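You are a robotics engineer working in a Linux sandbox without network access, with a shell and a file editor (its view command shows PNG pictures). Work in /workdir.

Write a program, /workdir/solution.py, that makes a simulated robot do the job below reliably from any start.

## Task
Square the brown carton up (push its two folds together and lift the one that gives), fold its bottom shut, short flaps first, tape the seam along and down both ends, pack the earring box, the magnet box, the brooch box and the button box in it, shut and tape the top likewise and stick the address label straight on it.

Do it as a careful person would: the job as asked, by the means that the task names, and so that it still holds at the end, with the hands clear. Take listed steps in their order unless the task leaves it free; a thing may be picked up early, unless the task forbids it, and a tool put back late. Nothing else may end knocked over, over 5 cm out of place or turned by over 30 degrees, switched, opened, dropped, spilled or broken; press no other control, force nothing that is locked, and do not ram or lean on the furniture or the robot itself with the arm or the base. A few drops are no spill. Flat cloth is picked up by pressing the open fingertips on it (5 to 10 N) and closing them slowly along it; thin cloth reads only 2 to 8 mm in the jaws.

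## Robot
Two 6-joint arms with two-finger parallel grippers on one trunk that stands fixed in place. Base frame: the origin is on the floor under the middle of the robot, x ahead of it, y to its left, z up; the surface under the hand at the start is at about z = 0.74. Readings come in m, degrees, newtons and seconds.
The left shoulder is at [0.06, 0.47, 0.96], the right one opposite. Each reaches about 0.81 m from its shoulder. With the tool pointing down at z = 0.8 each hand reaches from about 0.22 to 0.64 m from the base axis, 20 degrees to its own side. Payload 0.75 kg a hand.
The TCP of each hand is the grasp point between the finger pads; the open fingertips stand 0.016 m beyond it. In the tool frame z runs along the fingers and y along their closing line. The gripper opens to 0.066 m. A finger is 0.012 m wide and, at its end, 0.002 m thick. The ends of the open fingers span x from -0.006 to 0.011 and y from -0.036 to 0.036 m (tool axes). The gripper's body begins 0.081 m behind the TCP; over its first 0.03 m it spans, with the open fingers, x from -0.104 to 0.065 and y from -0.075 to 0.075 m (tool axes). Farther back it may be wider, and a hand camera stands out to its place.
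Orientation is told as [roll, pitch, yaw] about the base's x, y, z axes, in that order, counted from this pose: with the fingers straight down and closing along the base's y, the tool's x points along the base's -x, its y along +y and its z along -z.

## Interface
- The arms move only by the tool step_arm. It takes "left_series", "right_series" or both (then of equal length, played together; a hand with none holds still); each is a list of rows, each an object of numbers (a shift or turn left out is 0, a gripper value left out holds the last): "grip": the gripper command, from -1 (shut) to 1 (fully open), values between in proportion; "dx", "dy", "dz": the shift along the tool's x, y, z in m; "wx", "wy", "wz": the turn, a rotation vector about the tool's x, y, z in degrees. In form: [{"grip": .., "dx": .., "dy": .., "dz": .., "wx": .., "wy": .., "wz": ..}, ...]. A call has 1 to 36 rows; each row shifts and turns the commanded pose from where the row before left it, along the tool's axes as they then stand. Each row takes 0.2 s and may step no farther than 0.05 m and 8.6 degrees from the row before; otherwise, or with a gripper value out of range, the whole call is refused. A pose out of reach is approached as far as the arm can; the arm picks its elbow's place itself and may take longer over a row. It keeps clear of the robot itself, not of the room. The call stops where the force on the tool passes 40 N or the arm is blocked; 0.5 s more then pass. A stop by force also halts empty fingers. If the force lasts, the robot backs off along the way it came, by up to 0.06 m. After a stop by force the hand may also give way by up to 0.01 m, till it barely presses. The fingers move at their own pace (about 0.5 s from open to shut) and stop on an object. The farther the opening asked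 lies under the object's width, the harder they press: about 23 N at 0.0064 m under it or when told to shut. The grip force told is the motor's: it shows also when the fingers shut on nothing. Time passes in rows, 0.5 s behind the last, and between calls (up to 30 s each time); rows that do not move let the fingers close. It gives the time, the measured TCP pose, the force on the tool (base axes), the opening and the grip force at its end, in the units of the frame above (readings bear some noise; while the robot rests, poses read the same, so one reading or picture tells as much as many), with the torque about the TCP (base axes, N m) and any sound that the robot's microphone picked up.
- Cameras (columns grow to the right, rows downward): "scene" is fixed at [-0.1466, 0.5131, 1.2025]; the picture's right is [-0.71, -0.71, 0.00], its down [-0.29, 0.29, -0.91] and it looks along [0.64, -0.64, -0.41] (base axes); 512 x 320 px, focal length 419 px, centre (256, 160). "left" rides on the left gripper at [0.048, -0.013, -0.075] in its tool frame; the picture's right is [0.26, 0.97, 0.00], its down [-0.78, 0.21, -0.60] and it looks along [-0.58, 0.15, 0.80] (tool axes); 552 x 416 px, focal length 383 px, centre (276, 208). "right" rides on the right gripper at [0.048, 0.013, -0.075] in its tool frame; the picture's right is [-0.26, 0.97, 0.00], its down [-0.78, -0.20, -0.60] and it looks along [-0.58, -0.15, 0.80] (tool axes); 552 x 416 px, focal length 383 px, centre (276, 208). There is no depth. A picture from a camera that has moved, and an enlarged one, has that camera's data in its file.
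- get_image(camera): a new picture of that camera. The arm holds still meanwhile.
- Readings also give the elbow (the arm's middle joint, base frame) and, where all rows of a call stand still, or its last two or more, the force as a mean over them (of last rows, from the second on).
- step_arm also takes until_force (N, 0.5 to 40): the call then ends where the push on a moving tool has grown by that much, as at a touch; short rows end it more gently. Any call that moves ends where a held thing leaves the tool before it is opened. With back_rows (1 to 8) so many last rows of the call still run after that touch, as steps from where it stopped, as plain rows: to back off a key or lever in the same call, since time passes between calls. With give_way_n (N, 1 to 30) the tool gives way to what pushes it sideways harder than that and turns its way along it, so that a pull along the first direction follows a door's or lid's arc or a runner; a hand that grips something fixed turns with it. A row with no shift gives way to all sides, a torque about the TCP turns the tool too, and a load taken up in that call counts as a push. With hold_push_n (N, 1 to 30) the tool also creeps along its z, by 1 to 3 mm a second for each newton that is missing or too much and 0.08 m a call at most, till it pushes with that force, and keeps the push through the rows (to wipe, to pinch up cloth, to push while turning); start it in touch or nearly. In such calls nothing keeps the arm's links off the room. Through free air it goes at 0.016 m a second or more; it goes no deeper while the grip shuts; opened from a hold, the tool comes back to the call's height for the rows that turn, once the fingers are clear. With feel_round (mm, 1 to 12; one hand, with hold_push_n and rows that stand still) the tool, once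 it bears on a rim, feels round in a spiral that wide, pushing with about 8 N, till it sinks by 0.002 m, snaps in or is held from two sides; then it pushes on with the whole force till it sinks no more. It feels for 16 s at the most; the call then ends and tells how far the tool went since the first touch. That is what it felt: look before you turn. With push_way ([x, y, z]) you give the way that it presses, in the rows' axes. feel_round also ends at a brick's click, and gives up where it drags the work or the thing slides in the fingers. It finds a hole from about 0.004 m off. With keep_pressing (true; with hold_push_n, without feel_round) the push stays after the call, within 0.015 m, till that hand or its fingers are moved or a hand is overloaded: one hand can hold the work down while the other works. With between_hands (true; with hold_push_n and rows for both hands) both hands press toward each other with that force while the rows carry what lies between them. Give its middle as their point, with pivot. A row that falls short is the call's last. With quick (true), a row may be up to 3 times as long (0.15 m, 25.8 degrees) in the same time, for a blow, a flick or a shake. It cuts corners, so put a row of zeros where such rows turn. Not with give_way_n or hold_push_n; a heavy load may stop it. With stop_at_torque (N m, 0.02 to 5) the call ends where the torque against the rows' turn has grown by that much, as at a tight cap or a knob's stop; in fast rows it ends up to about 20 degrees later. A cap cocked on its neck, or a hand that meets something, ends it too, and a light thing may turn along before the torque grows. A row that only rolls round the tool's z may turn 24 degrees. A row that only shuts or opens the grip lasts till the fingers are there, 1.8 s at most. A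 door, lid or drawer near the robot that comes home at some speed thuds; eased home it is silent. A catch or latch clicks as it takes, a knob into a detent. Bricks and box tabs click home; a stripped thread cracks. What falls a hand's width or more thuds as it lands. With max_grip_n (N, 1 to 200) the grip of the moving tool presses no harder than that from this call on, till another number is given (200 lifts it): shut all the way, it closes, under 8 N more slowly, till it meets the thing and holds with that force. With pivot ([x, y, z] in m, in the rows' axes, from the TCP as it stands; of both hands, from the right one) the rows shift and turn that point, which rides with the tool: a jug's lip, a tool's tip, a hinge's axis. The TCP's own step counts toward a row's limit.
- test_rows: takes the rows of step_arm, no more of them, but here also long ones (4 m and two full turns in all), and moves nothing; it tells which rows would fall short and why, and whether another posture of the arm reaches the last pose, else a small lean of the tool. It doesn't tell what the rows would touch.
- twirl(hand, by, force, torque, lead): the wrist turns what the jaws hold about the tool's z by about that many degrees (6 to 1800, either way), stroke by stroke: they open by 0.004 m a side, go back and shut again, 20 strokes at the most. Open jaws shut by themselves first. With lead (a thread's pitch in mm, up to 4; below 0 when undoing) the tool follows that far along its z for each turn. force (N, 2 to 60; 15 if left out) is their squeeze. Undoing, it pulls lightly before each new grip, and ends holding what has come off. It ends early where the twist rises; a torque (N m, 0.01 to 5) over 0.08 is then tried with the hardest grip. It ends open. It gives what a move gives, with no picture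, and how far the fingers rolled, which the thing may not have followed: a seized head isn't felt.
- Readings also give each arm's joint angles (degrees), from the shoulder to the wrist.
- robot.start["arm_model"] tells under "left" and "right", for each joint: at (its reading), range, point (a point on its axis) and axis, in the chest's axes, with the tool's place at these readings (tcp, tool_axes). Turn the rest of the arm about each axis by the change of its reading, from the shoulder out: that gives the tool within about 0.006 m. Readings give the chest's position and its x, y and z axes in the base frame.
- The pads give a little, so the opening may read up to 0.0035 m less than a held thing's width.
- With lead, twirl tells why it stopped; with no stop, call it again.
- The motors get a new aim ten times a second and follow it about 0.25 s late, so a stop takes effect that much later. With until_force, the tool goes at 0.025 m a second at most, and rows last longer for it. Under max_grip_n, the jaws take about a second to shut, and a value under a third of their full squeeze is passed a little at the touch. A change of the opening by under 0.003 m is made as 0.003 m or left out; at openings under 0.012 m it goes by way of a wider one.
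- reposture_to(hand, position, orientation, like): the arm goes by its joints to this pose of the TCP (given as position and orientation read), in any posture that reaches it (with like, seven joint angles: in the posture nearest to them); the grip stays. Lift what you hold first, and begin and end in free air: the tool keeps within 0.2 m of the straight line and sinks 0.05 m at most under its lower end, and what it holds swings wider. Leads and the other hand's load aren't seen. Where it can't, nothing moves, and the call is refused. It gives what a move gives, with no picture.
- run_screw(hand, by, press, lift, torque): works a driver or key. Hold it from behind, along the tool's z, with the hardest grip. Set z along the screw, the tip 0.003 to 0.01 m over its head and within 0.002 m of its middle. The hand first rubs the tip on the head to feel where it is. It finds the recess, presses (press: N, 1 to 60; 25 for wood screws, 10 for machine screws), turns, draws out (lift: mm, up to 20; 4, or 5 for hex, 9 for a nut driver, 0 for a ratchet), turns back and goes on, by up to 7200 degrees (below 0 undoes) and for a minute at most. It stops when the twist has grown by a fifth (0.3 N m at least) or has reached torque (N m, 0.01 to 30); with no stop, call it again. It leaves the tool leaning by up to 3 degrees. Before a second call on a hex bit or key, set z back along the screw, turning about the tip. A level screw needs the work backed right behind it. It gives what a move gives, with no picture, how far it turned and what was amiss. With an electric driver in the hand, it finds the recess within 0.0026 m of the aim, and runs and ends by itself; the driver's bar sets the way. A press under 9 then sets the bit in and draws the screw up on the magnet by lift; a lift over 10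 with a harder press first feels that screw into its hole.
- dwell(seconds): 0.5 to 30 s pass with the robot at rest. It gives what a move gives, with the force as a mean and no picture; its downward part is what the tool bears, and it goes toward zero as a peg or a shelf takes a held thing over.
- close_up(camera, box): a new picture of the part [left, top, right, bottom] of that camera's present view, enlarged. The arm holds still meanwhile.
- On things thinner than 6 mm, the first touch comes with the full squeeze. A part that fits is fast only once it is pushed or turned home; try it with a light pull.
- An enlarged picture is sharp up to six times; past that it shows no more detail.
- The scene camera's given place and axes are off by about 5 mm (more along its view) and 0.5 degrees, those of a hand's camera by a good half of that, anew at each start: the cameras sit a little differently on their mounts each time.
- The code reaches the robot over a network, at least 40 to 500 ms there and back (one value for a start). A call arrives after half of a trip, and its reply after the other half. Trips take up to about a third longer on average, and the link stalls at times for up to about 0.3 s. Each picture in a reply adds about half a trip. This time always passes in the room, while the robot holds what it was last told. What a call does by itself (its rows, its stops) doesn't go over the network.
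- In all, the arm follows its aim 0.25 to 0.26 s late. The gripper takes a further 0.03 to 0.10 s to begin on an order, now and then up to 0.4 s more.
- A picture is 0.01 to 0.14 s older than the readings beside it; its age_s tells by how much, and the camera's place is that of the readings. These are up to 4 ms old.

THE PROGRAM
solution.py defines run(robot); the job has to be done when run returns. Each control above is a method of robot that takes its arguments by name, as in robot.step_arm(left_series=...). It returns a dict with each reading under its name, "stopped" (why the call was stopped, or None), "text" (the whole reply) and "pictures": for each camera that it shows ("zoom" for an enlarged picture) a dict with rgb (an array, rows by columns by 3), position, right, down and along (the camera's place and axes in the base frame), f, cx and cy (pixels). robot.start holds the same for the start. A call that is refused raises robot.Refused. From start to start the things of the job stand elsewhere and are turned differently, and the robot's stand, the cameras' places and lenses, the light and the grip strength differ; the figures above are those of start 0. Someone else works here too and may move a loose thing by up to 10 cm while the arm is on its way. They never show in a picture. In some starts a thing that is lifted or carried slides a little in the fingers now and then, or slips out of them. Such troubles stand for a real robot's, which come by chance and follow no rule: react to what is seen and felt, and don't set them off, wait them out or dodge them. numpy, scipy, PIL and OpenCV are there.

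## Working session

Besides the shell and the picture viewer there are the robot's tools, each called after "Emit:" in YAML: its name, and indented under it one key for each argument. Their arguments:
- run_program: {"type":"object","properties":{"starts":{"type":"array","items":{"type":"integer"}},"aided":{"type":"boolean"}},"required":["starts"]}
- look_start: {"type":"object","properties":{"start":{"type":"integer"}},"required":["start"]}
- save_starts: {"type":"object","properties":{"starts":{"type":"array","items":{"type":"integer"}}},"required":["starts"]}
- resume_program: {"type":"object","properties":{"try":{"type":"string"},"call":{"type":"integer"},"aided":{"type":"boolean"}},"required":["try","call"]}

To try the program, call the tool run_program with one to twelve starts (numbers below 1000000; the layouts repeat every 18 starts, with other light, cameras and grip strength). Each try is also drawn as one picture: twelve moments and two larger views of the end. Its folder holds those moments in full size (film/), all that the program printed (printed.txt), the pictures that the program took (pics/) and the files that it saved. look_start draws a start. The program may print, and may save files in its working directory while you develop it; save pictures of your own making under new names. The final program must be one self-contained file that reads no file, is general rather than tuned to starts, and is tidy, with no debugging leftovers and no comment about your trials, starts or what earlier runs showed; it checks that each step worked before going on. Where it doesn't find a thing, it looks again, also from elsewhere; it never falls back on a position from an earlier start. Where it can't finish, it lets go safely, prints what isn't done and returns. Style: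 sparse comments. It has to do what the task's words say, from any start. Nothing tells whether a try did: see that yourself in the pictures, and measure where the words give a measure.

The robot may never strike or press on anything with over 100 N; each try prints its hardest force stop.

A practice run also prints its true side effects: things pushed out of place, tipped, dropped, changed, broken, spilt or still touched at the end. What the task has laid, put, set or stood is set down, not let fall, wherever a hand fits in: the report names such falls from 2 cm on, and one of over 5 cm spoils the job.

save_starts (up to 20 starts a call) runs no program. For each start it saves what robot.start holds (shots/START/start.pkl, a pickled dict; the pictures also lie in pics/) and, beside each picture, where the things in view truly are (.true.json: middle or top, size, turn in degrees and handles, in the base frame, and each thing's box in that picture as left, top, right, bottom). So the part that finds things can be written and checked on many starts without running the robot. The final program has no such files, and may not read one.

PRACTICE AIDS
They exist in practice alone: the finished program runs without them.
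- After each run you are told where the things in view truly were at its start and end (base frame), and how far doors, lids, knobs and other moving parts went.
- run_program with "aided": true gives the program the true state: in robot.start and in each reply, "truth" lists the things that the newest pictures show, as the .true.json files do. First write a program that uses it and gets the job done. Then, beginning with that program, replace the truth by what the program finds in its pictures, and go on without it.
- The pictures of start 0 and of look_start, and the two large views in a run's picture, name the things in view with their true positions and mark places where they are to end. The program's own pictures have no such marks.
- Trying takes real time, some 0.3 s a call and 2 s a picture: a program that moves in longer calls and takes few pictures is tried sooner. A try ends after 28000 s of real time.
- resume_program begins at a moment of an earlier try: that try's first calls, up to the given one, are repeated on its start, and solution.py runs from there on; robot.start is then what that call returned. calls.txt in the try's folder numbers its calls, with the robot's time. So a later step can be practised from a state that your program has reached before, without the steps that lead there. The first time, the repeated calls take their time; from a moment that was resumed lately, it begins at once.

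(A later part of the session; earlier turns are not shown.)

```bash
cd /workdir && wc -l src/*.py && cat src/45_tape.py
```

```text
   189 src/10_core.py
   292 src/12_robot.py
   258 src/13_things.py
   183 src/14_plan.py
   157 src/20_calib.py
   172 src/25_fit.py
   234 src/30_see.py
   331 src/40_job.py
   173 src/42_square.py
   270 src/45_tape.py
   103 src/48_label.py
   130 src/49_work.py
  2492 total

    # ------------------------------------------------------------ tape

    def press(self, hand, pose, force, at, most=0.018):
        """Pushes at a point with that force, wherever the surface proves to be; gives its distance beyond the point."""
        arm, way, beyond = self.arms[hand], unit(force), 0.0
        for attempt in range(3):
            self.move(**{hand: arm.bearing(pose + beyond * way, force, at)}, step=0.008, rest=1)
            found = (arm.now @ pose.inv @ at - at) @ way
            if abs(min(found, most) - beyond) < 0.002:
                break
            beyond = np.clip(found, -0.012, most)
        return beyond

    def lift_off(self, *hands, height=0.04):
        self.move(**{hand: self.arms[hand].now + height * Z for hand in hands}, step=0.015, rest=1)

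    def take_gun(self):
        arm = self.right

        def way(askew, tilt):
            pose = self.things['gun'].pose @ Pose((-0.05, -0.017, -0.005), spin(2, askew) @ spin(1, -tilt) @ spin(2, 180) @ DOWN)
            return {'right': [pose + 0.07 * Z, pose]}

        options = [(abs(askew) / 40 + (48 - tilt) / 40, askew, tilt) for askew in range(-12, 13, 3) for tilt in (48, 42)]
        for attempt in range(5):
            if self.things['gun'].pose.R[2, 2] < 0.98 or not self.choose(way, options, 0.055, ['table'], {'gun': None}, enough=0):
                self.right_gun()
                continue
            above, on = way(*self.reach('gun', way, options, 'pick the tape gun up', 0.055, ['table'], lambda: {'gun': None}))['right']
            self.move(right=on, step=0.01, rest=1)
            if abs(self.grip('right', 0, rest=4, max_grip_n=200) - 0.022) < 0.005:
                self.hold('right', 'gun', self.things['gun'].at(arm.now @ GUN_GRIP.inv))
                arm.weight, arm.centre_of_mass = 4.5, GUN_GRIP.inv @ vec(0.03, 0, 0)
                self.move(right=on + 0.1 * Z, step=0.008, rest=2)
                if self.holds('right'):
                    return
            self.let_go('right', 0.055)
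            self.lift_off('right', height=0.07)
            self.observe('gun')
        raise Trouble('the tape gun cannot be picked up')

    def right_gun(self):
        """Lifts the gun by the end of its handle till it hangs, and lays it down in its place, right side up."""
        arm, end, length = self.right, vec(-0.115, -0.018, 0), 0.268
        hand = arm.hand(0.055)

        @cache
        def grasp(gun, roll, sway, tilt, turned):
            on = gun.pose @ Pose(end, spin(0, sway - roll) @ spin(1, tilt) @ spin(2, turned) @ DOWN)
            on += Z * max(TABLE + 0.003 - (on @ (CUBE * (0.009, 0.029, 0.016)))[:, 2].min(), 0)
            if abs(on.R[2, 1]) < 0.6 and on.R[2, 2] < -0.45 and (Solid(gun.blocks()).distance(on @ hand[:17, :3]) - hand[:17, 3]).min() > 0.005:
                return on

        @cache
        def laying(place, on_edge, turned):
            """Round the head, which stands on the table; a gun held by its flat sides comes down on edge and is tipped over."""
            head = place @ (end + length * X - 0.029 * Z)
            arc = [Pose(head + place.R @ spin(1, 90 - 90 * share) @ X * (0.006 - 0.03 * share - length) + Z * (0.034 + 0.011 * on_edge) * share,
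                        place.R @ spin(1, 25 * share - 40) @ spin(2, turned) @ DOWN) for share in np.linspace(0, 1, 7)]
            return arc + [arc[-1].about(head, place.R[:, 0] * 40 * on_edge)] if self.room_for(Gun(place), name='gun') > 0.005 else None

        def way(roll, sway, tilt, turned, pull, high, place):
            on, arc = grasp(self.things['gun'], roll, sway, tilt, turned), laying(place, roll % 180 > 0, turned + 180 * (roll > 0))
            if on and arc:
                out, yaw = unit((on.p - arm.shoulder) * (1, 1, 0)), heading(on.R[:, 1]) - 90 - turned
                up = Pose(on.p - pull * out, spin(2, yaw) @ spin(1, -30 * out @ spin(2, yaw)[:, 0]) @ spin(2, turned) @ DOWN)
                hanging = [pose + Z * (TABLE + length + high - pose.p[2]) for pose in (up, arc[2], arc[0])]
                if self.room_for(*(Thing(Pose(p), [((-0.04, -0.04, -length), (0.04, 0.04, 0))])
                                   for a, b in zip(hanging, hanging[1:]) for p in np.linspace(a.p, b.p, 4)), name='gun') > 0:
                    return {'right': [on + 0.08 * Z, on, on + 0.03 * Z, *hanging, *arc, arc[-1] + 0.08 * Z]}

        places = {askew: self.gun_home @ Pose(0 * Z, spin(2, askew)) for askew in (0, 20, -20, 60, -50)}
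        options = [(abs(sway) / 120 + abs(tilt) / 400 + pull / 2 + high / 2 + abs(askew) / 150, roll, sway, tilt, turned, pull, high, places[askew])
                   for roll, sway, tilt, turned, pull, high, askew in
                   product((0, 90, 180, -90), (0, 15, -15, 28, -28), (0, 25, -25, 50, -50), (0, 180), (0, 0.1, 0.18), (0.04, 0.14), places)]
        touch = ['table', 'leaflet'] if self.failures else ['table']
        poses = way(*self.reach('gun', way, options, 'take the fallen gun', 0.055, touch, lambda: {'gun': None}, enough=0.5))['right']
        self.move(right=poses[1], step=0.01, rest=1)
        self.grip('right', 0, rest=4, max_grip_n=200)
        arm.weight, arm.centre_of_mass = 4.5, 0 * Z
        for pose in poses[2:-1]:
            if self.holds('right'):
                self.things['gun'] = self.things['gun'].at(flat(*pose.p[:2], 0) @ Pose(-0.5 * end)).on(TABLE)
                with suppress(Trouble):
                    self.move(right=pose, step=0.012, twist=4)
        self.let_go('right', 0.055)
        self.lift_off('right', height=0.08)
        self.find_gun()

    def return_gun(self):
        with suppress(Trouble):
            self.sight_gun()

        def way(dx, dy, askew):
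            place = flat(*self.gun_home.p[:2] + (dx, dy), heading(self.gun_home.R[:, 0]) + askew, self.gun_home.p[2])
            hanging = place @ self.right.load[1].pose.inv
            if self.room_for(Thing(place, GUN), name='gun') > 0.005:
                return {'right': [hanging + 0.08 * Z, hanging + 0.02 * Z, hanging.about(hanging.p, place.R[:, 1] * 9)]}

        options = [(abs(a) / 60 + np.hypot(dx, dy) * 15, dx, dy, a)
                   for dx, dy, a in product((0, -0.02, 0.02), (0, -0.02, 0.02), range(-15, 16, 5))]
        poses = way(*self.enter(way, options, 'put the tape gun back', touch=['table']))['right']
        self.settle('right')
        self.move(right=poses[1:], step=0.006, rest=2)
        self.let_go('right', 0.055)
        self.things['gun'].pose = flat(*self.things['gun'].pose.p[:2], self.things['gun'].yaw, self.gun_home.p[2])
        self.lift_off('right', height=0.08)
        self.observe('gun')

    def stow_gun(self):
        for attempt in range(3):
            if not self.right.load:
                if self.is_home(self.things['gun'].pose):
                    return
                self.take_gun()
            self.return_gun()
        raise Trouble('the tape gun does not come to lie where it was')

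    def gun_way(self, *legs):
        """The right tool's poses, when the gun stands pitched over the seam with its roller at these places of the lid's frame."""
        return [self.carton.lid @ with_point(spin(1, pitch) @ spin(0, 90), ROLLER, vec(u, *(v or [0]), z)) @ self.right.load[1].pose.inv
                for leg in legs for u, z, pitch, *v in leg]

    def sight_gun(self):
        """Measures how the gun has come to lie in the fingers, holding it upright over the carton."""
        options = [(abs(pitch - 80) / 100 + z, u, z, pitch) for u, z, pitch in product((0.13, 0.05), (0.09, 0.12), (80, 60))]
        self.enter(lambda *stop: {'right': self.gun_way([stop])}, options, 'hold the gun up')
        self.observe('gun')

    def roll(self, leg, force, give=0.0, most=0.0):
        """Rolls with a force in the lid's frame; the gun gives in the fingers by give, or up to most where no tape is heard to run."""
        lid, poses, rips = self.carton.lid, self.gun_way(leg), self.rips
        points, force = [lid @ vec(u, 0, z) for u, z, _ in leg], lid.R @ force
        give += max(self.press('right', poses[0] + give * unit(force), force, points[0], 0.006 if most else 0.003), -0.002)
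        for pose, at in zip(poses, points):
            for give in np.arange(give, max(give, most) + 0.001, 0.003):
                self.move(right=self.right.bearing(pose + give * unit(force), force, at), step=0.008, twist=4)
                if self.rips > rips:
                    break
            rips = self.rips
            self.check_gun(at)

    def check_gun(self, roller):
        if norm(self.known('gun').pose @ ROLLER - roller) > 0.035 or not 0.018 < self.right.gap < 0.026:
            raise Trouble('the tape gun is caught or lost')

    def steady(self, way, options, gap, force, gun_poses):
        """The left hand bears down on the carton, clear of the gun; way gives its axes, its point and the place for that."""
        def poses(*choices):
            R, point, at = way(*choices)
            on = self.carton.lid @ with_point(R, point, at)
            return {'left': [on + Z * (0.035 if at[1] else 0.08), on]}

        beside = self.right.track([self.right.goal] + gun_poses, self.right.q)[::2]
        choices = self.enter(poses, options, 'hold the carton', gap, ['carton'], {'carton': self.carton.folded(0, 90)}, beside)
        self.settle('left')
        self.steadied = True
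        self.press('left', poses(*choices)['left'][1], -force * Z, self.carton.lid @ way(*choices)[2])
        self.things['carton'] = self.carton.folded(0, 90)

    def hold_seam(self, gun_poses):
        options = [(abs(u + 0.06) * 10 + abs(lean - 42) / 50, u, lean) for u in (-0.06, -0.07) for lean in (42, 35, 50)]
        self.steady(lambda u, lean: (spin(1, -lean) @ DOWN, TIP + 0.006 * X, u * X), options, 0.066, 16, gun_poses)

    def hold_edge(self, gun_poses):
        """A fingertip would dig into the board, so the back of a finger lies on the upper edge."""
        def way(u, azimuth, lean, side):
            R = spin(2, azimuth) @ spin(1, -lean) @ DOWN @ spin(2, 90 * side)
            return R, vec(0.003, -0.015 * side, -0.016), vec(u, Carton.SIDE - 0.003, 0)

        options = [(abs(u) * 3 + (lean - 72) / 50 + (azimuth + 90) / 200, u, azimuth, lean, side)
                   for u, azimuth, lean, side in product((-0.02, 0, 0.03), (-45, -55, -65, -75), (72, 77), (1, -1))]
        self.steady(way, options, 0.0, 18, gun_poses)

    def release(self):
        if self.steadied:
            self.steadied = False
            self.lift_off('left')

    def tear_off(self, poses):
        for pose in poses:
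            self.move(right=pose, step=0.008, twist=4)
            if 'snap' in self.reading['text']:
                break
        self.unrolling = False
        self.release()
        self.lift_off('right')

    def tape(self):
        """Up the far end, along the seam and down the near end; the roller goes round the edges in the air."""
        end, top = Carton.END + ROLLER_RADIUS, ROLLER_RADIUS
        start = [(end + 0.02, -0.042, 85)]
        up = [(end, z, 85) for z in (-0.042, -0.022, -0.003)]
        over = [(end, 0.026, 85), (0.086, 0.024, 82)]
        first = [(u, top, 81) for u in (0.086, 0.07, 0.05, 0.03)]
        second = [(0.03 - 0.03 * k, top, 81 - 9 * k) for k in range(5)]
        last = [(-0.09, top, 45), (-0.102, top, 39)]

        def near_end(low, pitch):
            """A steep gun bears on the wall with its sole, so it gets steeper only where the hand runs out of room."""
            return ([(0.005 - end, top + 0.003, 35), (-end - 0.009, 0.01, 32), (-end - 0.006, -0.01, low)],
                    [(-end, z, max(low, pitch - 300 * (z + 0.076))) for z in (-0.012, -0.03, -0.045, -0.06, -0.076)],
                    [(-0.133 - 0.005 * k, 0.011 * k - 0.07, min(pitch + 3 + 3 * k, 60), -0.009 * k) for k in range(11)])

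        self.sight_gun()
        options = [((pitch - 22) / 40 + (low - 20) / 40, low, pitch) for low, pitch in product((20, 24), (22, 28, 31, 34, 37))]
        around, down, away = near_end(*self.reach(
            'carton', lambda *pitches: {'right': self.gun_way(start, up, over, first, second, *near_end(*pitches))},
            options, 'tape the seam', None, ['table'], lambda: {'carton': self.carton.folded(0, 90)}))
        self.hold_seam(self.gun_way(up, over, first))
        self.unrolling = True
        self.roll(up, -6 * X, 0.007, 0.018)
        self.move(right=self.gun_way(over), step=0.008)
        self.roll(first, -11 * Z)
        self.release()
        self.withdraw('left')
        self.roll(second, -10 * Z, 0.002)
        self.hold_edge(self.gun_way(last, around, down, away))
        self.roll(last, -7 * Z, 0.002)
        self.move(right=self.gun_way(around), step=0.005)
        self.roll(down, 6 * X, 0.008)
        self.tear_off(self.gun_way(away))

    def tape_on(self, face, steps):
        """Whether tape, which is redder than the board, lies across the middle line of a face at all these steps along it."""
        grid = face @ np.array([[(step, v, 0) for v in (-0.01, 0.01, -0.055, 0.055)] for step in steps])
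        patch = Thing(face @ Pose((np.mean(steps), 0, 0.005)), [((-np.ptp(steps) / 2, -0.06, 0), (np.ptp(steps) / 2, 0.06, 0))])
        patch.face = face.R[:, 2]
        found, sightings, views, cameras = np.zeros(len(steps), bool), np.zeros(len(steps)), [], (*HANDS, 'scene')
        for attempt in range(7):
            for view in self.glance(patch, 0.03, cameras):
                pixels, tones = view.project(grid), chroma(view)
                red = view.sample(tones[..., 0] - tones[..., 1], pixels)
                shown = view.shows(grid) & (view.tint('orange', pixels) > 0.2)
                board = np.where(shown[:, 2:], red[:, 2:], -9).max(1)
                clear = shown[:, :2].all(1) & (board > -9)
                found |= clear & (red[:, :2].min(1) - board > 0.13)
                sightings += clear
                views.append(view)
            if found.all() or sightings[~found].max() > 3 or attempt == 6:
                return found.all()
            cameras = self.look_at(patch, views)

    def is_taped(self):
        lid = self.carton.lid
        return self.tape_on(lid, np.linspace(-0.09, 0.09, 13)) and all(
            self.tape_on(lid @ Pose(end * Carton.END * X, spin(1, 90 * end)), end * vec(0.015, 0.027, 0.04)) for end in (-1, 1))

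    def station(self):
        return [(abs(dx) * 15 + abs(dy) * 15, max(0.412, self.edge + 0.115) + dx, dy - 0.135, -42) for dx, dy in product((0, -0.015), (0, -0.015))]

    def seal(self):
        roll = self.carton.roll
        done = self.carton.upper[::2].min() > 65 and self.is_taped()
        if not done:
            self.bring(roll, self.station())
            self.take_gun()
            self.tape()
        self.things['carton'] = self.carton.folded(0, 90).folded(1, 90)
        self.carton.taped |= {roll}
        try:
            self.withdraw('left')
            self.observe('carton')
            self.stow_gun()
            done = done or self.is_taped()
        finally:
            self.carton.taped -= {roll} if not done else set()
        if not done:
            raise Trouble('the tape does not cover the seam')
```

```bash
cd /workdir && cat src/12_robot.py && cat src/30_see.py
```

```text
# ---------------------------------------------------------------- the robot

class Arm:
    """Kinematics and shape of one arm, its calibration and the state of its command."""
    UPPER, FORE, HAND, CRANK = 0.3059, 0.3, 0.2, 11.31
    LOW = vec(-170, -100, 6, -170, -101, -171)
    HIGH = vec(170, 67, 174, 170, 122, 171)
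    FRICTION, BINDING = vec(0.14, 0.38, 0.38, 0.14, 0.18, 0.19), vec(0, 1.05, 0, 0, 0, 0)
    SAG = vec(0, 2.05, 0.8, 7.0, 2.5, 0)
    GIVE = vec(0.3, 0.23, 0.23, 0.6, 0.4, 3.0)
    SWEEP = np.radians([0.6, 0.6, 0.45, 0.25, 0.3, 0.15])
    FINGER = np.array([[0.003, 0.002, 0.010, 0.007], [0.002, 0.005, -0.005, 0.011],
                       [-0.001, 0.009, -0.025, 0.016], [-0.005, 0.013, -0.05, 0.022]])
    PALM = np.array([[x, y, -0.081, 0.014] for x in (-0.019, 0.009) for y in np.linspace(-0.064, 0.064, 6)]
                    + [[-0.082, 0, -0.115, 0.031], [-0.045, 0, -0.135, 0.022]])

    def __init__(self, name, model):
        self.name = name
        self.side = 1 if name == 'left' else -1
        self.shoulder = vec(*model['point'][1]) + vec(0, 0, 0.96)
        self.signs = vec(-self.side, 1, 1, -self.side, 1, -self.side)
        self.offset = np.zeros(6)
        self.mount = Pose(np.zeros(3))
        self.bias = np.zeros(6)
        self.drift = np.zeros(6)
        self.command = self.goal = self.q = self.read = self.read_q = self.force = self.camera = self.lens = None
        self.gap = 0.066
        self.load, self.held = None, np.zeros((0, 4))
        self.weight, self.centre_of_mass = 0.0, np.zeros(3)

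    def chain(self, q):
        """Tool pose, joint axes and a point on each axis, for one posture or many."""
        q = np.transpose(q)
        R = spin(2, q[0])
        elbow = self.shoulder + self.UPPER * (R @ spin(1, q[1] + self.CRANK))[..., 2]
        fore = R @ spin(1, q[1] + q[2] - 90)
        wrist = elbow + self.FORE * fore[..., 0]
        rolled = fore @ spin(0, q[3])
        bent = rolled @ spin(1, q[4])
        tool = bent @ spin(0, q[5]) @ spin(1, 90)
        base = self.shoulder + 0 * elbow
        directions = np.array([R[..., 2], R[..., 1], R[..., 1], fore[..., 0], rolled[..., 1], bent[..., 0]])
        return Pose(wrist + self.HAND * tool[..., 2], tool), directions, np.array([base, base, elbow, wrist, wrist, wrist])

    def forward(self, q):
        return self.chain(q)[0]

    def inverse(self, pose, near):
        w = pose.p - self.HAND * pose.R[:, 2] - self.shoulder
        a, b = self.UPPER, self.FORE
        d = np.clip(norm(w), 0.05, a + b - 1e-6)
        lift = np.degrees(np.arctan2(w[2], np.hypot(w[0], w[1])) + np.arccos((a * a + d * d - b * b) / (2 * a * d)))
        slope = lift - 180 + np.degrees(np.arccos((a * a + b * b - d * d) / (2 * a * b)))
        q = vec(heading(w), 90 - lift - self.CRANK, lift + self.CRANK - slope, 0, 0, 0)
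        M = spin(1, slope) @ spin(2, -q[0]) @ pose.R @ spin(1, -90)
        wrist = np.degrees([np.arctan2(M[1, 0], -M[2, 0]), np.arccos(np.clip(M[0, 0], -1, 1)), np.arctan2(M[0, 1], M[0, 2])])
        options = [near[3:] + wrap(v - near[3:]) for v in (wrist, vec(wrist[0] + 180, -wrist[1], wrist[2] + 180))]
        q[3:] = min(options, key=lambda v: norm(v - near[3:]))
        return q

    def postures(self, pose):
        q = self.inverse(pose, vec(0, 0, 0, 0, 90, 0))
        return [np.r_[q[:3], wrap(w)] for w in (q[3:], vec(q[3] + 180, -q[4], q[5] + 180))]

    def track(self, poses, q, step=0.025, twist=8.0):
        """Joint angles along straight lines through the poses, beginning at q."""
        qs = [q]
        for a, b in zip(poses, poses[1:]):
            shift, angle = a.apart(b)
            n = int(max(shift / step, angle / twist)) + 1
            for k in range(1, n + 1):
                qs.append(self.inverse(a.toward(b, k / n), qs[-1]))
        return np.array(qs)

    def margin(self, q):
        """Degrees left before a joint limit or the stretched elbow."""
        q = np.atleast_2d(q)
        r = q - self.offset
        return float(min((r - self.LOW).min(), (self.HIGH - r).min(), q[:, 2].min() - self.CRANK - 12))

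    def bend(self, q):
        """Degrees from the straight wrist, near which rows can't be followed."""
        return np.abs(q[..., 4] - self.offset[4])

    def hand(self, gap=None):
        """Rows of centre and radius in the tool's frame: 17 for wrist and palm, then the fingers and, with no gap given, their load."""
        finger = self.FINGER + [0, (self.gap if gap is None else gap) / 2, 0, 0]
        return np.vstack([[[0, 0, -0.16, 0.034], [0, 0, -0.122, 0.034], [0.049, -0.013 * self.side, -0.088, 0.021]],
                          self.PALM, finger, finger * [1, -1, 1, 1], self.held[:None if gap is None else 0]])

    def body(self, q, gap=None):
        """Centres and radii of spheres that cover the arm: 10 for the links, then the hand."""
        (tool, _, joints), hand = self.chain(q), self.hand(gap)
        centres = np.concatenate([np.linspace(joints[1], joints[2], 7, axis=-2)[..., 3:, :],
                                  np.linspace(joints[2], joints[3], 7, axis=-2)[..., 1:, :],
                                  tool.p[..., None, :] + hand[:, :3] @ np.swapaxes(tool.R, -1, -2)], -2)
        return centres, np.r_[[0.042] * 4, [0.036] * 6, hand[:, 3]]

    def uprightness(self, qs):
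        """How far the top of the held thing points up, from -1 to 1."""
        return self.forward(qs).R[:, 2] @ self.load[1].pose.R[:, 2] if self.load else np.ones(len(qs))

    def hulls(self, q):
        """Convex pieces of the arm, for masking pictures."""
        tool = self.forward(q)
        for s in (1, -1):
            yield tool @ np.array([[x, s * (self.gap / 2 + y), 0.0175 - d] for d in np.linspace(0, 0.09, 19)
                                   for x in (-0.0045 - 0.42 * d, 0.0105 + 0.17 * d) for y in (-0.0012, 0.004 + 0.42 * d)])
        ball = Rotation.create_group('O').apply(unit([1, 2, 3])) * 1.3
        centres, radii = self.body(q)
        for group in (np.s_[:4], np.s_[3:10], np.s_[9:12], np.s_[13:25], np.s_[25:27], np.s_[11:13]):
            yield (centres[group, None] + radii[group, None, None] * ball).reshape(-1, 3)

    def bearing(self, pose, force, at=None):
        """The aim with which the soft joints, standing at pose, push with that force."""
        q = self.inverse(pose, self.q)
        tool, directions, points = self.chain(q)
        torque = (directions * np.cross((pose.p if at is None else at) - points, force)).sum(1)
        return pose @ tool.inv @ self.forward(q + self.GIVE * torque)

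    def motor_aim(self, q, drift):
        """The pose to command so that the sagging, sticking joints arrive at q."""
        tool, directions, points = self.chain(q)
        lever = lambda j, p: np.cross(p - points[j], -Z) @ directions[j]
        hand = tool.p - 0.11 * tool.R[:, 2]
        load = vec(0, 0.4 * lever(1, points[2]) + 0.6 * lever(1, points[3]), 0.4 * lever(2, points[3]), 0, 0, 0)
        load += [0.7 * lever(j, hand) for j in range(6)]
        carried = self.weight * vec(*[lever(j, tool @ self.centre_of_mass) for j in range(6)])
        friction = self.FRICTION + self.BINDING * np.abs(load + 0.11 * carried)
        return self.forward(q - self.offset - self.SAG * load - self.GIVE * carried + friction * drift + self.bias)

    def take(self, reading):
        self.read = Pose(reading[self.name + '_position'], rpy(*reading[self.name + '_orientation']))
        near = np.delete(reading[self.name + '_joint angles'], 2) * self.signs
        self.read_q = self.inverse(self.read, near)
        self.gap = reading[self.name + '_finger_gap']
        self.force = vec(*reading[self.name + '_force'])

    @property
    def now(self):
        return self.forward(self.read_q + self.offset)

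    def rebase(self):
        self.q = self.read_q + self.offset
        self.goal = self.forward(self.q)

    def true_camera(self, pose, read_q):
        return self.forward(read_q + self.offset) @ self.forward(read_q).inv @ pose @ self.mount


class Rig:
    """Both arms and the cameras, in calibrated coordinates."""

    def __init__(self, robot):
        self.robot, self.rips = robot, 0
        self.arms = {h: Arm(h, robot.start['arm_model'][h]) for h in HANDS}
        self.left, self.right = self.arms['left'], self.arms['right']
        self.scene = Camera(robot.start['pictures']['scene'])
        self.take(robot.start)
        for arm in self.arms.values():
            arm.rebase()
            arm.command = arm.read
            arm.camera = Camera(robot.start['pictures'][arm.name])
            arm.lens = arm.read.inv @ arm.camera.pose

    def take(self, reading):
        self.reading = reading
        for arm in self.arms.values():
            arm.take(reading)

    def call(self, name, **arguments):
        reply = getattr(self.robot, name)(**arguments)
        if 'left_position' in reply:
            self.take(reply)
        self.rips += ' rip' in reply['text']
        return reply

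    def look(self, name, box=None):
        if box is None:
            view = Camera(self.call('get_image', camera=name)['pictures'][name])
        else:
            view = Camera(self.call('close_up', camera=name, box=[int(b) for b in box])['pictures']['zoom'])
        view.name, view.told = name, view.pose
        if name == 'scene':
            view.pose = self.scene.pose
        else:
            arm = self.arms[name]
            view.read_q = arm.read_q
            view.pose = arm.true_camera(view.told, view.read_q)
        for arm in self.arms.values():
            for k, hull in enumerate(arm.hulls(arm.read_q + arm.offset)):
                if k < 2 or arm.name != name:
                    view.hide(hull)
        return view

    def reposture(self, hand, q):
        """Goes by the joints, which also pins the commanded pose down."""
        arm = self.arms[hand]
        arm.drift = np.sign(q - arm.q)
        aim = arm.motor_aim(q, arm.drift)
        angles = Rotation.from_matrix(aim.R @ DOWN).as_euler('xyz', degrees=True)
        self.call('reposture_to', hand=hand, position=aim.p.tolist(), orientation=angles.tolist(),
                  like=np.insert((q - arm.offset) * arm.signs, 2, 0).tolist())
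        arm.command, arm.q, arm.goal = aim, q.copy(), arm.forward(q)

    def move(self, left=None, right=None, step=0.03, twist=7.0, **options):
        """Straight lines through the given poses."""
        ways = {h: w if isinstance(w, list) else [w] for h, w in zip(HANDS, (left, right)) if w is not None}
        tracks = {h: [] for h in ways}
        at = {h: self.arms[h].goal for h in ways}
        q = {h: self.arms[h].q for h in ways}
        for leg in zip(*ways.values()):
            spans = np.array([at[h].apart(to) for h, to in zip(ways, leg)]).max(0)
            n = max(1, int(np.ceil(max(spans[0] / step, spans[1] / twist) - 1e-6)))
            for h, to in zip(ways, leg):
                for k in range(1, n + 1):
                    q[h] = self.arms[h].inverse(at[h].toward(to, k / n), q[h])
                    tracks[h].append(q[h])
                at[h] = to
        self.play(tracks, **options)

    def swing(self, left=None, right=None, pace=6.5, **options):
        """Straight lines in joint space to the given joint angles."""
        ends = {h: q for h, q in zip(HANDS, (left, right)) if q is not None}
        n = max(1, int(np.ceil(max(np.abs(q - self.arms[h].q).max() for h, q in ends.items()) / pace)))
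        self.play({h: list(np.linspace(self.arms[h].q, q, n + 1)[1:]) for h, q in ends.items()}, **options)

    def play(self, tracks, grip=None, rest=0, **options):
        grips = grip if isinstance(grip, dict) else {h: grip for h in tracks}
        steps = {}
        for h, track in tracks.items():
            arm = self.arms[h]
            q, drift, steps[h] = arm.q, arm.drift, []
            for to in track + track[-1:] * rest:
                if arm.margin(to) < min(-2.0, arm.margin(q) - 0.01):
                    raise Trouble(f'a place is out of reach of the {h} arm')
                drift = np.clip(drift + (to - q) / 0.12, -1, 1)
                steps[h].append((to, drift, arm.motor_aim(to, drift)))
                q = to
        rows = {h: [] for h in tracks}
        last = {h: self.arms[h].command for h in tracks}
        for group in zip(*steps.values()):
            spans = np.array([last[h].apart(s[2]) for h, s in zip(tracks, group)]).max(0)
            n = max(1, int(np.ceil(max(spans[0] / 0.048, spans[1] / 8.4))))
            for h, (q, drift, aim) in zip(tracks, group):
                rows[h] += [(q, drift, last[h].toward(aim, k / n)) for k in range(1, n + 1)]
                last[h] = aim
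        for first in range(0, len(next(iter(rows.values()))), 36):
            series = {}
            for h in tracks:
                arm, series[h + '_series'] = self.arms[h], []
                for q, drift, aim in rows[h][first:first + 36]:
                    d = arm.command.inv @ aim
                    row = dict(zip(('dx', 'dy', 'dz', 'wx', 'wy', 'wz'), np.r_[d.p, rotvec(d.R)].tolist()))
                    if grips.get(h) is not None:
                        row['grip'] = float(grips[h])
                    series[h + '_series'].append(row)
                    arm.command, arm.q, arm.drift = aim, q, drift
                arm.goal = arm.forward(arm.q)
            reply = self.call('step_arm', **series, **options)
            short = 'out of reach' in reply['text']
            if short or reply['stopped']:
                for h in tracks:
                    arm = self.arms[h]
                    arm.command = arm.read
                    arm.rebase()
                    if short:
                        with suppress(self.robot.Refused):
                            self.reposture(h, arm.q)
                raise (Trouble if reply['stopped'] else Strayed)('a move stopped short: ' + (reply['stopped'] or 'out of reach'))

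    def grip(self, hand, gap, rest=1, **options):
        value = np.clip(gap / 0.033 - 1, -1, 1)
        self.play({hand: [self.arms[hand].q]}, grip=value, rest=rest, **options)
        return self.arms[hand].gap

    def settle(self, *hands, within=0.0015, tries=3):
        """Takes up what the joints still lack of the goal; for free air."""
        for _ in range(tries):
            late = [h for h in hands if self.arms[h].now.apart(self.arms[h].goal)[0] > within
                    or self.arms[h].now.apart(self.arms[h].goal)[1] > within * 500]
            if not late:
                break
            for h in late:
                arm = self.arms[h]
                error = np.clip(arm.q - arm.read_q - arm.offset, -2, 2)
                back = (error * arm.drift < 0) & (np.abs(error) > 0.15)
                arm.bias = np.clip(arm.bias + np.where(error * arm.drift > 0, 0.9, 0.6 * back) * error, -3, 3)
                arm.drift = np.where(back | (error * arm.drift > 0), np.sign(error), arm.drift)
            self.play({h: [self.arms[h].q] for h in late})


# ---------------------------------------------------------------- looking

class Seer(Mover):
    """Keeps track of where the things are."""
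    UNMOVED, LYING = (0.002, 0.002, 0.0015, 0.5, 0.5, 1), (0.02, 0.02, 0.0025, 0.8, 0.8, 12)
    HELD, LOOSE = (0.008, 0.002, 0.008, 1.2, 8, 1.2), (0.015, 0.015, 0.015, 10, 10, 10)

    def explore(self):
        views, landmarks = survey(self)
        self.things['leaflet'] = find_leaflet(landmarks)
        self.swing(**{hand: self.home(hand) for hand in HANDS}, rest=1)
        views.append(self.look('scene'))
        self.tables = {name: table_colour([v for v in views if v.name == name]) for name in (*HANDS, 'scene')}
        self.take_stock([classify(v, self.tables[v.name]) for v in views])

    def take_stock(self, views):
        foot = self.things['leaflet'].pose
        self.depth = float(np.clip((foot @ vec(0, -0.13 - foot.p[1], 0))[0] - 0.19, 0.385, 0.44))
        models = {'feeder': Feeder(flat(0, 0, 0)), 'gun': Gun(flat(0, 0, 0)).on(TABLE),
                  'carton': Carton(Pose(0 * Z)).resting(0, 0, -90, 90), **{name: Box(name, flat(0, 0, 0)) for name in BOXES}}
        for name, model in models.items():
            yaws = np.arange(-54, 55, 6) if name == 'carton' else np.arange(0, 360, 10)
            fit = self.best_fit(name, likely_places(model, views, (0.47, -0.12), (0.24, 0.55), yaws, 4), views, self.LYING)
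            self.things[name] = fit.thing
            if not fit.sure:
                self.observe(name)
        self.align_scene(views[-1], Group(Pose(0 * Z), [self.things[name] for name in models]))
        self.gun_home = self.things['gun'].pose
        self.edge = self.find_edge([v for v in views if v.pose.p[0] > 0.27 and v.name != 'scene'])

    def align_scene(self, view, group):
        """The leaflet's print leaves the scene camera free to swing about it; the outlines of the things settle that."""
        others = Solid(self.things['robot'].blocks() + self.things['leaflet'].blocks())
        for _ in range(2):
            fit = Fit(group, [view], others, [0.003] * 3 + [0.7] * 3, Pose(self.things['leaflet'].pose @ vec(0, 0.05, 0.13)))
            if fit.agreement > 0.55:
                self.scene.pose = view.pose = fit.thing.pose.inv @ view.pose

    def find_edge(self, views):
        """Where the table's colour begins, on the near side."""
        spots = np.stack(np.meshgrid(np.arange(0.185, 0.34, 0.002), np.arange(-0.4, 0.34, 0.01), TABLE, indexing='ij'), -1)[:, :, 0]
        rises, things = 0, self.around('robot')
        for view in views:
            seen = view.shows(spots) & (things.distance(spots.reshape(-1, 3)).reshape(spots.shape[:2]) > 0.012)
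            bare = view.tint('table', view.project(spots))
            rises = rises + ((bare[6:] - bare[:-6]) * seen[6:] * seen[:-6]).sum(1)
        return spots[3 + np.argmax(ndimage.gaussian_filter1d(rises, 1.5)), 0, 0]

    def holder(self, name):
        return next((arm for arm in self.arms.values() if arm.load and arm.load[0] == name), None)

    def known(self, name):
        arm = self.holder(name)
        return arm.load[1].at(arm.now @ arm.load[1].pose) if arm else self.things[name]

    def around(self, name):
        names = [*self.things, *(arm.load[0] for arm in self.arms.values() if arm.load)]
        return Solid([b for other in names if other not in (name, 'table', 'beyond') for b in self.known(other).blocks()])

    def best_fit(self, name, guesses, views, spread, angles=()):
        others, arm = self.around(name), self.holder(name)
        if arm:
            guesses = [guess.changed(np.r_[slid, 0, slid, 0, swing, 0, 0 * guess.angles], arm.now)
                       for guess, slid, swing in product(guesses, (0, -0.013, 0.013), (0, -9, 9))]
        fit = max((Fit(guess, views, others, np.r_[spread, guess.play], arm and arm.now) for guess in guesses), key=lambda fit: fit.score)
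        for k in np.flatnonzero(fit.thing.play > 10):
            if fit.missed(k) or k in angles:
                trials = range(-45, 56, 25) if k % 2 else range(-5, 96, 25) if k else range(3, 104, 20)
                bent = [fit.thing.changed(np.eye(len(fit.spread))[6 + k] * (to - fit.thing.angles[k])) for to in trials]
                fits = [fit] + [Fit(guess, views, others, fit.spread) for guess in bent]
                fit = max(fits, key=lambda f: f.evidence(k) + 2 * (f is fits[0]) - 9 * (k % 2 and f.thing.angles[k] > 70))
        return fit

    def glance(self, thing, margin, cameras=(*HANDS, 'scene')):
        """Pictures from those cameras that face the thing as they stand."""
        views = []
        for name in cameras:
            camera = self.scene if name == 'scene' else self.arms[name].camera
            if name != 'scene':
                camera.pose = self.arms[name].now @ self.arms[name].lens
            points = thing.outline()[camera.shows(thing.outline())]
            if len(points) > 1 and thing.faces(camera.pose.p):
                pixels, pad = camera.project(points), camera.f * margin / camera.depth(points).mean()
                half = ((np.ptp(pixels, axis=0) / 2 + pad) / camera.size).max() * camera.size
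                half = np.clip(half, camera.size / 12, camera.size / 2)
                middle = np.clip((pixels.min(0) + pixels.max(0)) / 2, half, camera.size - half)
                view = self.look(name, np.r_[middle - half, middle + half] if half[0] < 0.4 * camera.size[0] else None)
                views.append(classify(view, self.tables[name]))
        return views

    def look_at(self, thing, seen, size=None):
        """Brings the camera of a free hand to see the thing from a new side; gives that hand."""
        point, size = thing.middle.p, size or np.ptp(thing.outline(), axis=0).max()
        used = [unit(v.pose.p - point) for v in seen]
        screens = Solid([b for t in self.things.values() for b in t.blocks() if t.middle.apart(thing.middle)[0] > 0.02 or size < 0.1])

        def way(hand, azimuth, rise, far, roll):
            back, other = spin(2, azimuth) @ spin(1, -rise) @ X, self.arms[HANDS[1 - HANDS.index(hand)]]
            line = point + np.outer(np.linspace(0.05, far, 8), back)
            if thing.face is not None and back @ thing.face < 0.5:
                return None
            if between((line, 0), [part[:35] for part in other.body(other.q)]).min() > 0.02 and screens.depth(line[-1], (point + 0.02 * Z - line[-1])[None])[0] > 0.9:
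                R = spin(2, azimuth) @ spin(1, -90 - rise) @ spin(2, roll) @ spin(0, -8)
                return {hand: [Pose(line[-1], R) @ self.arms[hand].lens.inv]}

        options = [(0.5 * max([0] + [u @ spin(2, azimuth) @ spin(1, -rise) @ X for u in used]) ** 4 + abs(rise - 55) / 250 + 0.1 * bool(more),
                    hand, azimuth, rise, 0.2 + 0.5 * size + more, roll)
                   for hand in HANDS if not self.arms[hand].load
                   for azimuth, rise, more, roll in product(range(0, 360, 30), (-5, 15, 35) if point[2] > 1.02 else (35, 55, 75),
                                                             (0, -0.04, 0.06), range(0, 360, 60))]
        platform = Thing(Pose(0 * Z), [((-0.4, -0.7, 0), (0.2, 0.7, 0.92))])
        chosen = self.choose(way, options, 0.066, instead={'platform': platform}, beside=None, enough=0.7)
        if chosen:
            (hand, *_), tracks = chosen
            self.travel(hand, tracks[hand][0], 0.066)
            return [hand]
        return []

    def unmoved(self, name):
        """Looks without moving, and tells whether the thing is still where it is thought to be."""
        thing = self.things[name]
        fit = Fit(thing, self.glance(thing, 0.03), self.around(name), np.r_[self.UNMOVED, np.minimum(thing.play, 3)], reach=0.01)
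        if fit.agreement > 0.5 and np.abs(fit.thing.corner_points() - thing.corner_points()).max() < 0.012:
            self.things[name] = fit.thing
            return True
        return False

    def review(self):
        """One look over the table; what someone has moved is found anew."""
        view = classify(self.look('scene'), self.tables['scene'])
        for name in self.things.keys() & {'carton', 'gun', 'feeder', *BOXES}:
            thing = self.things[name]
            fit = Fit(thing, [view], self.around(name), np.r_[self.UNMOVED, np.minimum(thing.play, 3)], reach=0.01)
            if len(fit.hits) > 9 and fit.hits.mean() < 0.2:
                with suppress(Trouble):
                    self.follow(name)

    def is_home(self, gun_pose):
        shift, angle = gun_pose.apart(self.gun_home)
        return shift < 0.04 and angle < 24

    def follow(self, name):
        before = self.things[name].pose
        self.observe(name)
        if name == 'gun' and self.is_home(before):
            self.gun_home = self.things[name].pose @ before.inv @ self.gun_home

    def contains(self, name):
        """Whether the colour of that box shows inside the open carton."""
        carton = self.things['carton']
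        inside = Thing(carton.lid - 0.06 * Z, [((-0.1, -0.07, 0), (0.1, 0.07, 0))])
        inside.face, spots, walls = Z, inside.blocks()[0].points(0.005), Solid(carton.blocks())
        views, cameras = [], HANDS
        for attempt in range(3):
            for view in self.glance(inside, 0.02, cameras):
                shown = spots[view.shows(spots) & (walls.depth(view.pose.p, spots - view.pose.p) > 1)]
                if len(shown) and (view.tint(name, view.project(shown)) > 0.6).sum() > 15:
                    return True
                views.append(view)
            cameras = attempt < 2 and self.look_at(inside, views)
        return False

    def check_grip(self, name):
        """Notes how a held thing has slid in the fingers, if that shows without moving."""
        fit = self.best_fit(name, [self.known(name)], self.glance(self.known(name), 0.02, [self.holder(name).name, 'scene']), self.HELD)
        if fit.agreement > 0.6:
            self.hold(self.holder(name).name, name, fit.thing)

    def find_gun(self):
        """A gun that has fallen may lie well off, on any side, and on the carton too."""
        gun, views = self.things['gun'], []
        for attempt in range(6):
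            centre = gun.pose.toward(self.gun_home, (0.3, 0.6, 0)[attempt % 3]).p
            area = Thing(flat(*centre[:2], 0), [((-0.22, -0.22, 0), (0.22, 0.22, 0.05))])
            views += self.glance(area, 0.1, self.look_at(area, views) + ['scene'] * (attempt % 3 == 0))
            shapes = gun.tumbles() + [shape.on(self.things['carton'].lid.p[2]) for shape in gun.tumbles()[:3]]
            guesses = [place for shape in shapes for place in likely_places(shape, views, centre, 0.3, np.arange(0, 360, 10), 2)]
            fit = self.best_fit('gun', guesses, views, self.LOOSE)
            if fit.agreement > 0.5:
                views += self.glance(fit.thing, 0.1, self.look_at(fit.thing, views))
                fit = self.best_fit('gun', [fit.thing, *guesses], views, self.LOOSE)
                if fit.blur < 0.003 + 0.0005 * attempt:
                    self.things['gun'] = fit.thing
                    return
        raise Trouble('the tape gun is not to be seen')

    def observe(self, name, others=(), angles=()):
        """Finds the thing anew, moving free hands to see it if need be; others are further guesses."""
        arm, thing = self.holder(name), self.known(name)
        spread, views = self.HELD if arm else self.LYING, self.glance(thing, 0.04)
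        for attempt in range(7):
            if name == 'gun' and not arm and attempt == 2:
                return self.find_gun()
            fit = self.best_fit(name, [thing, *others], views, spread, angles)
            if views and arm and fit.agreement < 0.65:
                fit = max(fit, self.best_fit(name, [fit.thing], views, self.LOOSE), key=lambda fit: fit.score)
            if views and not arm and (fit.agreement < 0.65 or not fit.sure):
                guesses = [place for shape in [thing, *others, *thing.tumbles() * (attempt > 1)] for place in
                           likely_places(shape, views, thing.middle.p, 0.12 + 0.05 * attempt, np.arange(-80, 81, 10), 2)]
                fit = self.best_fit(name, [fit.thing, *guesses], views, spread, angles)
            surprise = np.abs(fit.thing.angles - thing.angles).max(initial=0) > 30 and attempt < 2
            if fit.blur < 0.0026 + 0.0004 * attempt and not surprise and all(fit.doubt[6 + k] < 5 or attempt > 2 for k in angles):
                if arm:
                    self.hold(arm.name, name, fit.thing)
                else:
                    self.things[name] = fit.thing
                return
            aim = fit.thing if fit.agreement > 0.5 else thing
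            cameras = self.look_at(aim, views, size=0.3 if attempt > 2 else None) + ['scene'] * (not arm)
            if attempt == 3 and fit.agreement < 0.55:
                views, cameras = [], (*HANDS, 'scene')
            views += self.glance(aim, 0.15, cameras)
        raise Trouble(f'the {name} is not to be seen')

    def hold(self, hand, name, thing):
        arm = self.arms[hand]
        self.things.pop(name, None)
        arm.load = name, thing.at(arm.now.inv @ thing.pose)
        arm.held = np.vstack([b.spheres() for b in arm.load[1].blocks()])


def find_leaflet(landmarks):
    """The leaflet leans back at the table's far side, and its print yields many landmarks."""
    x, y, z = landmarks[(landmarks[:, 2] > TABLE + 0.085) & (landmarks[:, 0] > 0.55) & (landmarks[:, 1] < 0.2)].T
    feet = x - (z - TABLE) * np.tan(np.radians(30))
    foot, slope = max(product(np.arange(0.5, 0.75, 0.002), np.arange(-0.3, 0.3, 0.01)),
                      key=lambda line: np.exp(-((feet - line[0] + line[1] * y) / 0.004) ** 2).sum())
    on = np.abs(feet - foot + slope * y) < 0.006
    if on.sum() < 12:
        raise Trouble('the leaflet is not to be seen')
    middle = np.percentile(y[on], 97) - 0.195
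    return leaflet(flat(foot - slope * middle, middle, np.degrees(np.arctan(slope))))
```

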